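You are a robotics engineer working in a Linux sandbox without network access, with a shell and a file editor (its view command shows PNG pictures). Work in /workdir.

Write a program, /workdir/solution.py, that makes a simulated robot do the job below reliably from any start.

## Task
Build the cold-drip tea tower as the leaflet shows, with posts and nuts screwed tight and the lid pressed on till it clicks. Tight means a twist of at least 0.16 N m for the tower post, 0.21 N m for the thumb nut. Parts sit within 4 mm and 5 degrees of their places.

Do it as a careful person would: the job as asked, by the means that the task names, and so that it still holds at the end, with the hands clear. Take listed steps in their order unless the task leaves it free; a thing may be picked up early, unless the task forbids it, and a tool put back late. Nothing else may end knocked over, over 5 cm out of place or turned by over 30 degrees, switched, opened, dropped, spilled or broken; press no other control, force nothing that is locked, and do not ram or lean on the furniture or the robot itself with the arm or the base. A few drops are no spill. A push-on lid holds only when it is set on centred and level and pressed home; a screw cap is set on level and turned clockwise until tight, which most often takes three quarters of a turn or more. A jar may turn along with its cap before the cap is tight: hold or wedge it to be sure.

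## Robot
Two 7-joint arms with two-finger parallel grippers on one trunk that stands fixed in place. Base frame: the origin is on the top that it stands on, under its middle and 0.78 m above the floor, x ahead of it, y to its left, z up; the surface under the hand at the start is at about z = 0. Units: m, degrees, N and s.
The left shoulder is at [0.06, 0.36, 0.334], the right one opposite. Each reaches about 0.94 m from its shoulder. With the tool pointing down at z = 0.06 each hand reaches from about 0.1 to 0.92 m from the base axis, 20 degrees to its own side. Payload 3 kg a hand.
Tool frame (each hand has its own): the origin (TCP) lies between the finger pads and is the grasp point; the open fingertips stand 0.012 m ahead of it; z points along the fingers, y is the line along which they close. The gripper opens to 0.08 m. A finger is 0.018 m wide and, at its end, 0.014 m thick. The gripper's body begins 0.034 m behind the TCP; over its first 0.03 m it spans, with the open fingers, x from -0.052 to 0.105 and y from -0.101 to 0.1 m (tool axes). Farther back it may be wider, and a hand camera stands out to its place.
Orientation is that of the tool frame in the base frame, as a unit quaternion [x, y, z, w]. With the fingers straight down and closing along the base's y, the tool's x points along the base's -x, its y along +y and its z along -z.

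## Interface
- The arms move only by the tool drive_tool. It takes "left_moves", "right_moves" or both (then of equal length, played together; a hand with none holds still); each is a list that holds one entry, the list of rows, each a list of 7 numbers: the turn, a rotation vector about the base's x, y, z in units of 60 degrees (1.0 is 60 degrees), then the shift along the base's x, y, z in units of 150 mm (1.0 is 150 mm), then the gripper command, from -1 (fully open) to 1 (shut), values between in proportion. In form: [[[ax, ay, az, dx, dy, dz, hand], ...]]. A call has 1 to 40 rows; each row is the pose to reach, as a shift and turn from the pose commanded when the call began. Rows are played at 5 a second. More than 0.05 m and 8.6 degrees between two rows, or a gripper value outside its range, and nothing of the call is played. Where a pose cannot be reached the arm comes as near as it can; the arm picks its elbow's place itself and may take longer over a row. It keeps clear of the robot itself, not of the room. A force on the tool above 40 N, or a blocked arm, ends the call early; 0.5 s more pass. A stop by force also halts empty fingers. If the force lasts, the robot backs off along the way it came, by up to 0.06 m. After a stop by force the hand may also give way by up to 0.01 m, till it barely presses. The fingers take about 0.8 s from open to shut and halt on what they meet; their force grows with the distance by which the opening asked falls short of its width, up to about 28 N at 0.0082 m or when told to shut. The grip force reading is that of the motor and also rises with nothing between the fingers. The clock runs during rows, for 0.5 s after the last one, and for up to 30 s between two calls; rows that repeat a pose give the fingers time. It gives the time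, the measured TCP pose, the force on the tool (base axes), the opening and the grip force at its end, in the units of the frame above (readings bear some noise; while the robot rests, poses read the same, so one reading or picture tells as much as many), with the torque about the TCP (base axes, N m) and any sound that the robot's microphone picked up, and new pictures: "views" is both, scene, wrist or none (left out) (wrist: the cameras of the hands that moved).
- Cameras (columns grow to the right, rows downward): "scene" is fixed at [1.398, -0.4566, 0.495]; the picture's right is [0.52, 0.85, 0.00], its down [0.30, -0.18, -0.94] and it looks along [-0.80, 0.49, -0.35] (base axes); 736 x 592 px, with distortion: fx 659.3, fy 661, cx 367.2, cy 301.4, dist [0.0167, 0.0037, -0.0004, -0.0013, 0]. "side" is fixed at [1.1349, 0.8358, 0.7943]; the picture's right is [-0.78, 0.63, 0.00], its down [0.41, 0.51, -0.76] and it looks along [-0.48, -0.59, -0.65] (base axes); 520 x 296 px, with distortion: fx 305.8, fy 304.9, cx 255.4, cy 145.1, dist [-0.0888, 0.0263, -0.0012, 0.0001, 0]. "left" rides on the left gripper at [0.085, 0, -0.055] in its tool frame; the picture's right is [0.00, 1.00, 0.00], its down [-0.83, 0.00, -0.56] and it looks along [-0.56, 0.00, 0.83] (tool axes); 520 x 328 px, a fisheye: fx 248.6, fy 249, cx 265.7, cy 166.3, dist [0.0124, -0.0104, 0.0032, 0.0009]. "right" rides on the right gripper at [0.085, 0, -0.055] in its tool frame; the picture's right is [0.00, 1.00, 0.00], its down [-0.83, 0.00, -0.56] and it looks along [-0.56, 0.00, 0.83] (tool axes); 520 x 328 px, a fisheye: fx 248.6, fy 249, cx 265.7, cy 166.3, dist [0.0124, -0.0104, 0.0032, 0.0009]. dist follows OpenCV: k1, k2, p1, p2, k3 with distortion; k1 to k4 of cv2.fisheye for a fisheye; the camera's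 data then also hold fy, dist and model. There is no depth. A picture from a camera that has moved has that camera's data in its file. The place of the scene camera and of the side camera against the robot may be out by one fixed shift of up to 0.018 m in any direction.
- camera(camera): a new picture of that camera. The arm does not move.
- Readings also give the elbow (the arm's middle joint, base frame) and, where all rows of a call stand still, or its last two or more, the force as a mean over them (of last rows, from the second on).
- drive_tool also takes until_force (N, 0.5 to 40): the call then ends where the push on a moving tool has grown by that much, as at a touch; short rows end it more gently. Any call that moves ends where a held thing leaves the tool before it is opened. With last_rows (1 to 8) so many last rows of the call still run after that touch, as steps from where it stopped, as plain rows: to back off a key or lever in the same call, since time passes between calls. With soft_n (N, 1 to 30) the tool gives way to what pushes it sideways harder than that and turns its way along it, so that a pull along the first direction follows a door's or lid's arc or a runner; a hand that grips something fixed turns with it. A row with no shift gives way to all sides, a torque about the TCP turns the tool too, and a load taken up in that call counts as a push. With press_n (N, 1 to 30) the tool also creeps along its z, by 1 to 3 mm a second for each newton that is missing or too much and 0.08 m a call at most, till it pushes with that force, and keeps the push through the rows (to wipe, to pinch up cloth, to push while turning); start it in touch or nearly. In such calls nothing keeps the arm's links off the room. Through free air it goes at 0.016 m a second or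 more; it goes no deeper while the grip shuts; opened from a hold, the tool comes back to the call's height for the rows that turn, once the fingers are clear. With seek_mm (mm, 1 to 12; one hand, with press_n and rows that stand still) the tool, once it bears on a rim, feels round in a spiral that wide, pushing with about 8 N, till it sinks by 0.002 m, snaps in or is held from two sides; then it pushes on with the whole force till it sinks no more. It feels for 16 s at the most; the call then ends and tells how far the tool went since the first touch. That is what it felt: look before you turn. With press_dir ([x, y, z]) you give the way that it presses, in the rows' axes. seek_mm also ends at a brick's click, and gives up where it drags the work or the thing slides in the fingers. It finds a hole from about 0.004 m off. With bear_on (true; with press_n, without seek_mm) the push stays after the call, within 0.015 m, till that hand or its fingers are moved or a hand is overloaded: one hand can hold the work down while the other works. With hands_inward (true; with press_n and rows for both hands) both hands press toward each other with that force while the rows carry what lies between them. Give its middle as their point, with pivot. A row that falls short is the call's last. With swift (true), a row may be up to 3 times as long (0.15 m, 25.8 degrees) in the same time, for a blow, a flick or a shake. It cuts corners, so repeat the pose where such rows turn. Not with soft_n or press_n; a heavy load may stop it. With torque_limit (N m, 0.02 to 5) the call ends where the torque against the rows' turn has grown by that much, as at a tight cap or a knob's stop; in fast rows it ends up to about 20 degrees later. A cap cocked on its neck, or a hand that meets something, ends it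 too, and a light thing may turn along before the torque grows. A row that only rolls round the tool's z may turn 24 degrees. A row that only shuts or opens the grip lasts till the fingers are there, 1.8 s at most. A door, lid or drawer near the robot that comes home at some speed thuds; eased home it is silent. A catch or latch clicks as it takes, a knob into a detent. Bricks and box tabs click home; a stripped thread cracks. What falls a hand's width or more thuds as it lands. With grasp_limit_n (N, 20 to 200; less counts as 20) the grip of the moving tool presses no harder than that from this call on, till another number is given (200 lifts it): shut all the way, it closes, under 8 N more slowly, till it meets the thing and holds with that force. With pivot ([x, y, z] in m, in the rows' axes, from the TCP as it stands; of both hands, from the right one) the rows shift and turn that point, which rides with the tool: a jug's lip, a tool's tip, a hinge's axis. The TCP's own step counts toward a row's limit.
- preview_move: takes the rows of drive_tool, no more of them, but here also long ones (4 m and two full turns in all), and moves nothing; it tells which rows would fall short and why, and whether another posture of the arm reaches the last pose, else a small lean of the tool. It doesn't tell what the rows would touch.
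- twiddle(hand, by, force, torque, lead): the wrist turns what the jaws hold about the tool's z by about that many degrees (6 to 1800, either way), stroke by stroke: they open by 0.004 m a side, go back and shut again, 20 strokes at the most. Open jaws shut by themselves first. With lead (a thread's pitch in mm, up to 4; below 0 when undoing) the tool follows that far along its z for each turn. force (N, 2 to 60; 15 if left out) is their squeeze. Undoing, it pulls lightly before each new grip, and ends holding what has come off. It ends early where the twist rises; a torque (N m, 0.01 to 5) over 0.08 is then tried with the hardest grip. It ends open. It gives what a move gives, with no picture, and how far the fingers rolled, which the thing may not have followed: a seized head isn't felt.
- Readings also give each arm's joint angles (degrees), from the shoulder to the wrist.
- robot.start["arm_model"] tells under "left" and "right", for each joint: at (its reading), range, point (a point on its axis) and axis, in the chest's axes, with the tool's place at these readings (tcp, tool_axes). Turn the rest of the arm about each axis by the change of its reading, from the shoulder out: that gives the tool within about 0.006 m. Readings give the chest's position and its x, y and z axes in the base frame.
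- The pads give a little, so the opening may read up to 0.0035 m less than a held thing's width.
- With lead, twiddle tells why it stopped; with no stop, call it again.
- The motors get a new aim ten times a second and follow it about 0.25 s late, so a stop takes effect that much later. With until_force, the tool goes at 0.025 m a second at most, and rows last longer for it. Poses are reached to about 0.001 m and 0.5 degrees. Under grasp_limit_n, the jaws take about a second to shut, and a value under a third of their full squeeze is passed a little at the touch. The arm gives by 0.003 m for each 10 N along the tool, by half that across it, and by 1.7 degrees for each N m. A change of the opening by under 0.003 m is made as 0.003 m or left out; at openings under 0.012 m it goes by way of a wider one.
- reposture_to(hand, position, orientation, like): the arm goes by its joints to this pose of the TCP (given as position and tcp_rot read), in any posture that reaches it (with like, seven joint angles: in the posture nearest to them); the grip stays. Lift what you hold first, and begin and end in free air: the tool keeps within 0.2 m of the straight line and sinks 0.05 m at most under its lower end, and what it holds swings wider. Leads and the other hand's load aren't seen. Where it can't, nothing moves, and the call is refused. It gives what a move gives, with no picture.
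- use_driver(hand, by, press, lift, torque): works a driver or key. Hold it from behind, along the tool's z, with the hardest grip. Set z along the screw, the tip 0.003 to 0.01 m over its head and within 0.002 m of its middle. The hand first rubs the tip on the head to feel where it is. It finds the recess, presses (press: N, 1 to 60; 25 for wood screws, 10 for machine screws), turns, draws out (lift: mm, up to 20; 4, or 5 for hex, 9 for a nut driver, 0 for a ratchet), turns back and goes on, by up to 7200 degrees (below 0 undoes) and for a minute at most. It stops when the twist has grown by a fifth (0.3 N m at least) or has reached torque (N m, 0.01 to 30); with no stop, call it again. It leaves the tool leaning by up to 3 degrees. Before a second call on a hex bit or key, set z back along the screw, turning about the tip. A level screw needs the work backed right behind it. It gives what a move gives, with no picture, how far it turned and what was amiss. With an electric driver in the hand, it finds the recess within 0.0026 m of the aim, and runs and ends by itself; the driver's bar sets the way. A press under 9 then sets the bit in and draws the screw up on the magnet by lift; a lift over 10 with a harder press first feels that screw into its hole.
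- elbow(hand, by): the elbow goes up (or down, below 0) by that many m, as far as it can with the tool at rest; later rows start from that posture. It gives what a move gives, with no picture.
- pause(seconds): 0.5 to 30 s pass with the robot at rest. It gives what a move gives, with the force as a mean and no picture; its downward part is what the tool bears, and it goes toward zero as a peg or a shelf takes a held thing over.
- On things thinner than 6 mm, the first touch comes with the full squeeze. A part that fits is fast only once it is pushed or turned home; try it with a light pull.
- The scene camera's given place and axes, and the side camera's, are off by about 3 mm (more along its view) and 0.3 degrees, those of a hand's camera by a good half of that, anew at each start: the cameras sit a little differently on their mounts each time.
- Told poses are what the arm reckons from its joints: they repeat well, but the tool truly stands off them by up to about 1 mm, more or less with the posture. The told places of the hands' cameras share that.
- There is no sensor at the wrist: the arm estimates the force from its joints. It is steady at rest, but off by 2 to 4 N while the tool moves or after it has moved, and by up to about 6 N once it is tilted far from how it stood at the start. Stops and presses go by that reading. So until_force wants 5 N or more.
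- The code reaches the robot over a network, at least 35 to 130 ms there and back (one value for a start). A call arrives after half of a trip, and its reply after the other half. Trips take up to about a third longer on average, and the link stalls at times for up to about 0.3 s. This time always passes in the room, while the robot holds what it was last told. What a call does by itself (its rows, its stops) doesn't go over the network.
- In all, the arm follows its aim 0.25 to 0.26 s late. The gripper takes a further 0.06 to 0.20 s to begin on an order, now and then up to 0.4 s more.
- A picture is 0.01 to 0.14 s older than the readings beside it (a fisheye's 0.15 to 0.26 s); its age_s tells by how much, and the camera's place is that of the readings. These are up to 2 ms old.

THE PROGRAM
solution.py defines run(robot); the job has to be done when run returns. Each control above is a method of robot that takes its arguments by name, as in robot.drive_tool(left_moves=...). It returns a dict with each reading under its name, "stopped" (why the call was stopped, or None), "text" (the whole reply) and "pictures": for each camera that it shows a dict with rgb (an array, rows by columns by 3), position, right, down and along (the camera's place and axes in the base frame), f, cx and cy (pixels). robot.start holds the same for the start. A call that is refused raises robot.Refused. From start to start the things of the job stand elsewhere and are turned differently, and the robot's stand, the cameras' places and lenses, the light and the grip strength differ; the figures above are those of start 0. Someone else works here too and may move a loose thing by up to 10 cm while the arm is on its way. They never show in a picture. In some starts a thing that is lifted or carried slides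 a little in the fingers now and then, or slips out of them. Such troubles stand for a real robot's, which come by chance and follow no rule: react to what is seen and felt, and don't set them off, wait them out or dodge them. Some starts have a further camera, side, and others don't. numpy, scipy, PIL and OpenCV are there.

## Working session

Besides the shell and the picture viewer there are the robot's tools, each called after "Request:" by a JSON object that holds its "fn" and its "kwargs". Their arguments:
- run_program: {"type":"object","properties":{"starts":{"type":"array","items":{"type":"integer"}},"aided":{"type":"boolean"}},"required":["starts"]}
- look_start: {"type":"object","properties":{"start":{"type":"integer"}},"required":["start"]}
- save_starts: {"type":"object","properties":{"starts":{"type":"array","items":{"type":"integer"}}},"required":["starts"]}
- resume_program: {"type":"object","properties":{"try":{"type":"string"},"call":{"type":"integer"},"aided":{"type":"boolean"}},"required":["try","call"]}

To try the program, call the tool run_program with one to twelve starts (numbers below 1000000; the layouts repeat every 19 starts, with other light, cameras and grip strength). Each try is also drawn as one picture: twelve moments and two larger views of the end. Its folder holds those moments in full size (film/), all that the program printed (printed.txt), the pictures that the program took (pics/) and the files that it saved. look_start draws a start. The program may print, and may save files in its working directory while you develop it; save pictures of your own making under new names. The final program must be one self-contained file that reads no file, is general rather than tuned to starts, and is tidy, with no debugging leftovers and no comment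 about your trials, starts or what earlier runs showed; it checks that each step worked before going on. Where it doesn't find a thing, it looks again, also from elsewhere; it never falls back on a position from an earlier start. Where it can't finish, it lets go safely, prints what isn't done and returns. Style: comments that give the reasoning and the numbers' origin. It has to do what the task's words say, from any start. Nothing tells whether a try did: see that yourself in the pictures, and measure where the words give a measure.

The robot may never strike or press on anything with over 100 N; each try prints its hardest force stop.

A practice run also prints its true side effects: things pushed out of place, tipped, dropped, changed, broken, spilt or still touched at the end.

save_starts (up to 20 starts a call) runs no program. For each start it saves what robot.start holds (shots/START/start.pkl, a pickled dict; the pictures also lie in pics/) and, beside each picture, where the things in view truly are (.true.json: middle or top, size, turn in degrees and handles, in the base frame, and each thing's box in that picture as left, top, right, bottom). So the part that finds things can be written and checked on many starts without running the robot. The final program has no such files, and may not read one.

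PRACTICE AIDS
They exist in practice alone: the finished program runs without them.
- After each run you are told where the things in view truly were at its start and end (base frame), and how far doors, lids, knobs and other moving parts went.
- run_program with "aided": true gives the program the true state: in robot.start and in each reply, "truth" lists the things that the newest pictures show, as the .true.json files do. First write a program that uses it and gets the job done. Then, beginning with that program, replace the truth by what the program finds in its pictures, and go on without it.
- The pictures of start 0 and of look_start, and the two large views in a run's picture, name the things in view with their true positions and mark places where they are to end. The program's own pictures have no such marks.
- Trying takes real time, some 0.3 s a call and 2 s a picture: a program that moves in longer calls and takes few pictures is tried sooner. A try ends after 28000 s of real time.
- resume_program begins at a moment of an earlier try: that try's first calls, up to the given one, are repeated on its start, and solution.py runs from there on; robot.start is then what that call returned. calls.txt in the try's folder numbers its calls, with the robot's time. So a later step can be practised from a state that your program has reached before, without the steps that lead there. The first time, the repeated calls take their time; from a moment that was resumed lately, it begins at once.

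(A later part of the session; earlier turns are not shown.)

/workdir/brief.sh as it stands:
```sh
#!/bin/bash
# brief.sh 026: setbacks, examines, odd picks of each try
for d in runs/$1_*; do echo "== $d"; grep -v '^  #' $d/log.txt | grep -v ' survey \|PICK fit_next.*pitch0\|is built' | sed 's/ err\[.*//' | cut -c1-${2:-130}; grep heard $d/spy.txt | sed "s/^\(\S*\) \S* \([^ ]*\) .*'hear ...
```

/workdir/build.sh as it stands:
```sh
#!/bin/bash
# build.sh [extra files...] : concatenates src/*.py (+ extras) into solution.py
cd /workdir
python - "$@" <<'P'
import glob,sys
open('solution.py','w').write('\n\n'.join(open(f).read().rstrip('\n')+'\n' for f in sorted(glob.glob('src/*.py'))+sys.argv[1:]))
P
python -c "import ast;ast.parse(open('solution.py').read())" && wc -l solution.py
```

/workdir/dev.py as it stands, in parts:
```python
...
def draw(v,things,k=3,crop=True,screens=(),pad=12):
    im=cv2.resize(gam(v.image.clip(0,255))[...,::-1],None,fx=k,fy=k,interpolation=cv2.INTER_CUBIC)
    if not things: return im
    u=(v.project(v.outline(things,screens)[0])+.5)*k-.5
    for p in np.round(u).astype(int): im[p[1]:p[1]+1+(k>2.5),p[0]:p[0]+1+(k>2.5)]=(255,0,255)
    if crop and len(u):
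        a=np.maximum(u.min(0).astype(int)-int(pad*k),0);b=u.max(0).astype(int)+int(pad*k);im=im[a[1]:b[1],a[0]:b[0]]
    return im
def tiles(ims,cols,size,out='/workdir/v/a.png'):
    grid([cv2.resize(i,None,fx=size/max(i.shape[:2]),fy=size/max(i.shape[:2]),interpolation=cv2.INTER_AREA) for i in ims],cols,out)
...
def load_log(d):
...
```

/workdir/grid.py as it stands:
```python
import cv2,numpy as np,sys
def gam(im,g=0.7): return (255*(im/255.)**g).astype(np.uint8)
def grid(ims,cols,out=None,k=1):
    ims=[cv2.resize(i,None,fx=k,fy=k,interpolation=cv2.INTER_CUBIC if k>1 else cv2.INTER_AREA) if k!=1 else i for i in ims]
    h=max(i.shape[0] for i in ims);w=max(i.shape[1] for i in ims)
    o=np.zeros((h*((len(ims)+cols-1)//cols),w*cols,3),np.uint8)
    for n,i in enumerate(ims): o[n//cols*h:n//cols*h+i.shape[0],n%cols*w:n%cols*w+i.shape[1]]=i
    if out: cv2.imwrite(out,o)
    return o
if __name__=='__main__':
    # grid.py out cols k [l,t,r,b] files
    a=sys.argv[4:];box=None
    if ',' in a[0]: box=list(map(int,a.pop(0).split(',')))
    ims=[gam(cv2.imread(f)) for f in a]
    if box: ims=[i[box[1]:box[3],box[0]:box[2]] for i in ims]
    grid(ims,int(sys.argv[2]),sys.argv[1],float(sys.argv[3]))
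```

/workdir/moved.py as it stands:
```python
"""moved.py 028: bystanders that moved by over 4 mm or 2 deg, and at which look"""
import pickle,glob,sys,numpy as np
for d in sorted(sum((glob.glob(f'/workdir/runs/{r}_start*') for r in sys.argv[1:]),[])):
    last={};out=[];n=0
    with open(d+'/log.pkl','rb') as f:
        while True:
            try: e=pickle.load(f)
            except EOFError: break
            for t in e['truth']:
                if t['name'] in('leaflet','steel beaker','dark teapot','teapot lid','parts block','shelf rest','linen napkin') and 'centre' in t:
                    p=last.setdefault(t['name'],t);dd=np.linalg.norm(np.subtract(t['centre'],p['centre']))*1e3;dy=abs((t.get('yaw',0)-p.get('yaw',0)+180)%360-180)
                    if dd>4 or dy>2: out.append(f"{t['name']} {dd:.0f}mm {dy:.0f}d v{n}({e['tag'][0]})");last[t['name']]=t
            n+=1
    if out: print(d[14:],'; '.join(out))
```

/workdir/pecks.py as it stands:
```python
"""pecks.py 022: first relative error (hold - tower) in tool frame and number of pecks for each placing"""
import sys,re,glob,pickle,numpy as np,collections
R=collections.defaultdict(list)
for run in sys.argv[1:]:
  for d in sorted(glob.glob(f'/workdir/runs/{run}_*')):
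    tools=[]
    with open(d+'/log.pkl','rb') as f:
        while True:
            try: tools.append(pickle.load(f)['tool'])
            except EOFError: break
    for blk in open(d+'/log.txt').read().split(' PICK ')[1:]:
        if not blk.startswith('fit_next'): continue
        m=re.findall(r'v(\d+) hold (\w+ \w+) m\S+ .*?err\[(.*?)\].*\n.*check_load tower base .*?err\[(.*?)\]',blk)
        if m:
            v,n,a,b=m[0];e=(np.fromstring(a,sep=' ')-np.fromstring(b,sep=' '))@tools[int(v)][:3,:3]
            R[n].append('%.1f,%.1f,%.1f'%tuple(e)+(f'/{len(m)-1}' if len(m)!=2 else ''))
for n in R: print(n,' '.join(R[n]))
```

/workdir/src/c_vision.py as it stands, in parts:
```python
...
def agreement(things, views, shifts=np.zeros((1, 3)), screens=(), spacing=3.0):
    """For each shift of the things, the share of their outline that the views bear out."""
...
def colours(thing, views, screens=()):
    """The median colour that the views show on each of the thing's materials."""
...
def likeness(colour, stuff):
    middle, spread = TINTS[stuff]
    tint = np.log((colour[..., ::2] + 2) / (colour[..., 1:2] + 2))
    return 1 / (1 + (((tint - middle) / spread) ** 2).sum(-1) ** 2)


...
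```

```bash
cd /workdir && ./brief.sh 031 | grep -v 'PICK\|EXAM' | cut -c1-120 | sed 's/runs.031_//' | tr '\n' '|'; echo; python3 moved.py 031; python3 pecks.py 031 | cut -c1-200
```

```text
== start103|Setback: the thumb nut is not where it was.|#806 press_home<fasten<build<run snap|== start105|#702 set_fingers<let_go<fit_next<build snap|== start106|Setback: the dark shelf is not where it was.|#756 set_fingers<let_go<fit_next<build snap|== start107|#783 let_go<fit_next<build<run snap|== start108|#839 press_home<fasten<build<run snap|== start109|Setback: the tank lid is not seen in the fingers.|Setback: the tea carafe is not where it was.|Setback: the pale shelf has slipped out of the left hand.|#888 press_home<fasten<build<run snap|== start110|#704 press_home<fasten<build<run snap|== start99|Setback: the thumb nut has slipped out of the left hand.|#899 press_home<fasten<build<run snap|
031_start103 leaflet 9mm 1d v48(pick)
tower post 0.9,-0.1,-1.4 -0.4,0.2,-0.5 0.7,0.9,-0.8 0.7,-0.7,-0.5 -0.3,0.4,-1.4 0.7,-0.4,-1.8 -0.1,-0.1,0.9 -0.1,0.2,0.1/2 0.8,-0.4,-0.4/3 -0.1,-0.2,0.1/2 -0.7,0.4,-0.8/2 -0.9,-0.1,-0.2 1.1,-0.2,-2.2 
tea carafe -0.5,0.7,-0.2 -0.4,-0.1,0.1 0.2,0.5,-0.1 -0.8,-0.3,-0.2 -0.7,-0.1,0.1 -0.1,0.5,-0.3 2.3,-3.1,-0.0/3 0.9,0.3,0.2
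steel funnel 0.3,0.5,-0.6 0.0,0.5,-2.1 1.4,0.6,0.0 0.9,-0.2,-0.3 -0.4,-0.1,-0.6 0.8,0.6,-0.7 -0.1,0.3,-1.2 0.7,0.6,0.4
pale shelf 0.8,-0.2,-0.1 0.5,0.8,-0.2 -0.6,-0.1,0.8 -1.3,-0.4,0.8 -1.2,-0.2,-0.3 -0.8,-0.3,-0.6 0.3,0.2,0.7 -0.9,0.7,0.8
leaf chamber -0.5,0.1,-1.0 0.7,0.1,-0.5 -0.4,-0.2,-0.6 0.1,0.9,-0.3 -0.3,0.1,-0.7 1.0,0.6,-0.2 0.7,0.1,-0.2
filter stone -0.6,-0.1,1.2/0 0.5,0.7,0.3/0 -0.7,0.4,0.7/0 0.3,-1.1,0.4/0 -0.4,1.5,0.5/0 -0.2,-0.2,0.9/0 -0.7,0.1,0.9/0 -0.8,0.1,0.2/0
drip spreader 0.8,0.1,-0.4 1.1,1.0,-1.0 -0.1,0.8,0.1 1.1,-1.0,-1.0 0.4,0.9,-0.3 1.3,0.3,0.1 0.3,-0.2,-1.3
dark shelf -0.4,-0.0,0.4 -0.7,-0.1,0.6 -0.8,-0.5,0.8 -1.0,-0.1,0.8 -1.5,0.4,0.6 -0.5,0.7,0.1 -0.1,-0.5,0.2 -1.4,0.4,0.3
thumb nut -0.2,-0.5,-0.0 -0.6,0.6,0.1/10 -0.9,-0.2,-0.6 -1.0,0.2,-0.3 0.4,-0.7,-1.1/2 0.5,-0.2,0.1 0.6,-1.1,-0.0 -0.6,-0.0,-0.3 0.0,-1.0,-0.1 0.9,-0.1,-1.0 -0.3,0.0,-0.3 -0.2,-1.5,0.3 0.8,0.2,-0.0 0.4
tank lid 0.9,1.1,-0.1 1.5,1.0,-0.5 0.3,1.1,-0.5 1.1,1.6,-0.3 0.2,-0.2,-1.0 0.9,1.0,0.1 0.0,0.1,-0.5 0.3,0.1,0.2/2
water tank -0.5,0.1,-0.3 0.0,0.1,0.1 0.3,0.6,-1.4 -0.2,0.8,-0.3 0.3,-0.4,-0.6
```

```bash
cd /workdir && grep -B6 -A3 'not seen in the fingers' runs/031_start109/log.txt | cut -c1-135; grep -l 'hold tea carafe.*\n' runs/031*/log.txt; for d in runs/031_*; do n=$(grep -c 'hold tea carafe' $d/log.txt); [ $n -gt 5 ] && { echo $d; grep -A14 'PICK fit_next tea' $d/log.txt | tail -11 | cut -c1-125; }; done
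```

```text
  #76 v29 pick tank lid m0.63/0.13 d[0.3 0.3 0.6] T0.0 err[ 0.4 -0.4 -0.2] trueT0 
  #76 v29 pick tank lid m0.69/0.15 d[-0.1  0.1  0.1] T0.0 err[ 0.3 -0.3 -0.1] trueT0 
  #81 v30 hold tank lid m0.57 slip[0.3 0.  0. ] piv[-0.   0.2 -0. ] err[ 0.2 -0.9  0.2] trueT0 
  #83 v31 hold tank lid m0.59 slip[-0.2  0.   0.1] piv[-0.  -0.3 -0. ] err[ 0.5 -0.3 -0.6] trueT0 
  #85 v32 hold tank lid m0.34 slip[ 0.4 -0.1 -0.2] piv[-0. -0. -0.] err[ 0.6 -1.  -0.2] trueT0 
  #88 v33 hold tank lid m0.34 slip[ 0. -0. -0.] piv[0. 0. 0.] err[ 0.5 -0.6  0.2] trueT0 FAIL
Setback: the tank lid is not seen in the fingers.
  #89 v34 hold tank lid m0.27 slip[-1.6 -0.1 13.3] piv[  0.  -91.5  -0. ] err[12.9 -5.1  3.2] trueT0 
#132 EXAMINE tank lid [ 0.773 -0.227  0.015] T0 m0.72 -> T0 m0.72 (T177 m0.27) err[-0.1 -0.9 -0.5] trueT0
#132 survey base 69; leafl 59 T60; teapo 0; beake 0; shelf 80 T2; nut 80; stone 78; sprea 78; shelf 77 T13; funne 77; block 77; bowl 76
runs/031_start108
  #424 v105 hold tea carafe m0.71 slip[ 0.   0.4 -0.2] piv[-0.1  0.2  0. ] err[0.2 0.5 0.6] trueT0 
  #427 v106 hold tea carafe m0.78 slip[-0.1  0.1 -0. ] piv[-0.1 -0.   0. ] err[0.6 0.4 0.6] trueT0 
  #429 v107 hold tea carafe m0.70 slip[0.1 0.2 0.2] piv[ 0.1 -0.2 -0. ] err[1.1 0.2 0.1] trueT0 
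  #429 v107 check_load tower base m0.62/0.21 d[ 0.2 -1.   0.2] T0.0 err[1.  0.9 0.2] trueT0 
  #432 v108 hold tea carafe m0.65 slip[ 0.  -0.   0.1] piv[-0.1  0.1  0. ] err[ 1.4 -0.1  0.4] trueT0 
  #432 v108 check_load tower base m0.64/0.23 d[0.1 0.  0. ] T0.0 err[1.1 0.9 0. ] trueT0 
  #435 v109 seen_in tower base m0.67/0.25 d[-0.3 -0.1  0.1] T0.1 err[0.8 0.8 0.1] trueT0 
  #435 v109 seen_in tea carafe m0.68/0.29 d[-0.1 -0.   0. ] T0.2 err[ 0.9 -0.2  0.1] trueT0 
#435 PICK fit_next steel funnel [0.44  0.08  0.013] left pitch0 h28 cost2.3
  #439 v110 pick steel funnel m0.75/0.33 d[ 1.3  0.5 -0.1] T0.0 err[ 1.3 -0.5 -0.6] trueT0 
  #441 v111 pick steel funnel m0.76/0.26 d[-0.2 -0.3  0.1] T0.0 err[ 1.1 -0.8 -0.6] trueT0 
runs/031_start110
  #261 v56 hold tea carafe m0.81 slip[-0.2  0.6  0.6] piv[ 0.  0. -0.] err[-0.5 -0.8  0.1] trueT0 
  #264 v57 hold tea carafe m0.78 slip[ 0.5 -0.1 -0.4] piv[-0.1 -0.1  0. ] err[-0.3 -0.6  0.3] trueT0 
  #266 v58 hold tea carafe m0.80 slip[-0.6  0.1  0.1] piv[-0. -0.  0.] err[-0.2 -0.6  0.6] trueT0 
  #266 v58 check_load tower base m0.52/0.13 d[0.3 0.6 0.6] T0.0 err[-4.1 -0.8  0.6] trueT0 
  #269 v59 hold tea carafe m0.76 slip[ 0.3 -0.2  0.3] piv[-0.   0.2  0. ] err[-0.3 -0.5 -0. ] trueT0 
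  #269 v59 check_load tower base m0.46/0.13 d[1.2 0.1 0.2] T0.0 err[-2.9 -0.7  0.2] trueT0 
  #273 v60 hold tea carafe m0.79 slip[-0.2  0.1 -0.7] piv[-0.  -0.2  0. ] err[-0.1 -0.9  0.3] trueT0 
  #273 v60 check_load tower base m0.73/0.25 d[2.8 0.3 0.1] T0.1 err[-0.1 -0.3  0.1] trueT0 
  #277 v61 hold tea carafe m0.78 slip[0.2 0.1 0.4] piv[-0.   0.1  0. ] err[ 0.2 -0.3  0.2] trueT0 
  #277 v61 check_load tower base m0.75/0.23 d[ 0.  -0.   0.2] T0.1 err[-0.1 -0.4  0.2] trueT0 
  #280 v62 seen_in tower base m0.71/0.26 d[-0.1 -0.1 -0.4] T0.0 err[-0.1 -0.5 -0.4] trueT0 grep: warning: stray \ before n
```

```bash
cd /workdir && python3 - <<'E'
from dev import *
V=load_log('031_start109');W=load_log('031_start110');ims=[]
for v in V[31:35]:
    t=v.load;print(v.n,agreement([t],[v]).round(2),{k:(c.round(),likeness(c,k).round(2)) for k,c in colours(t,[v]).items()})
ims=[draw(V[33],[],1),draw(W[58],W[59].tower,1,False)]
tiles(ims,2,520)
E
grep 'tower base' runs/031_start110/log.txt | grep 'v5[2-8] ' | cut -c1-110
```

```text
31 [0.59] {'wood': (array([56., 43., 18.], dtype=float32), np.float64(1.0))}
32 [0.37] {'wood': (array([39., 26.,  9.], dtype=float32), np.float64(0.79))}
33 [0.11] {'wood': (array([70., 85., 74.], dtype=float32), np.float64(0.02))}
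34 [0.1] {'wood': (array([67., 80., 70.], dtype=float32), np.float64(0.02))}
  #215 v52 run_down tower base m0.73/0.30 d[ 0.  -0.3  0.1] T0.1 err[-0.4 -0.7  0.1] trueT0 
  #223 v53 seen_in tower base m0.74/0.29 d[-0.   0.3  0.1] T0.0 err[-0.5 -0.4  0.1] trueT0 
  #266 v58 check_load tower base m0.52/0.13 d[0.3 0.6 0.6] T0.0 err[-4.1 -0.8  0.6] trueT0 
```

```bash
cd /workdir && ./build.sh && wc -l solution.py && python -c "import solution; print('ok')" && grep -n -i "debug\|truth\|start 0\|devhook\|chaos" solution.py | head
```

```text
2089 solution.py
2089 solution.py
ok
```

```bash
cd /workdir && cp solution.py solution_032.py
```

```text
(no output)
```

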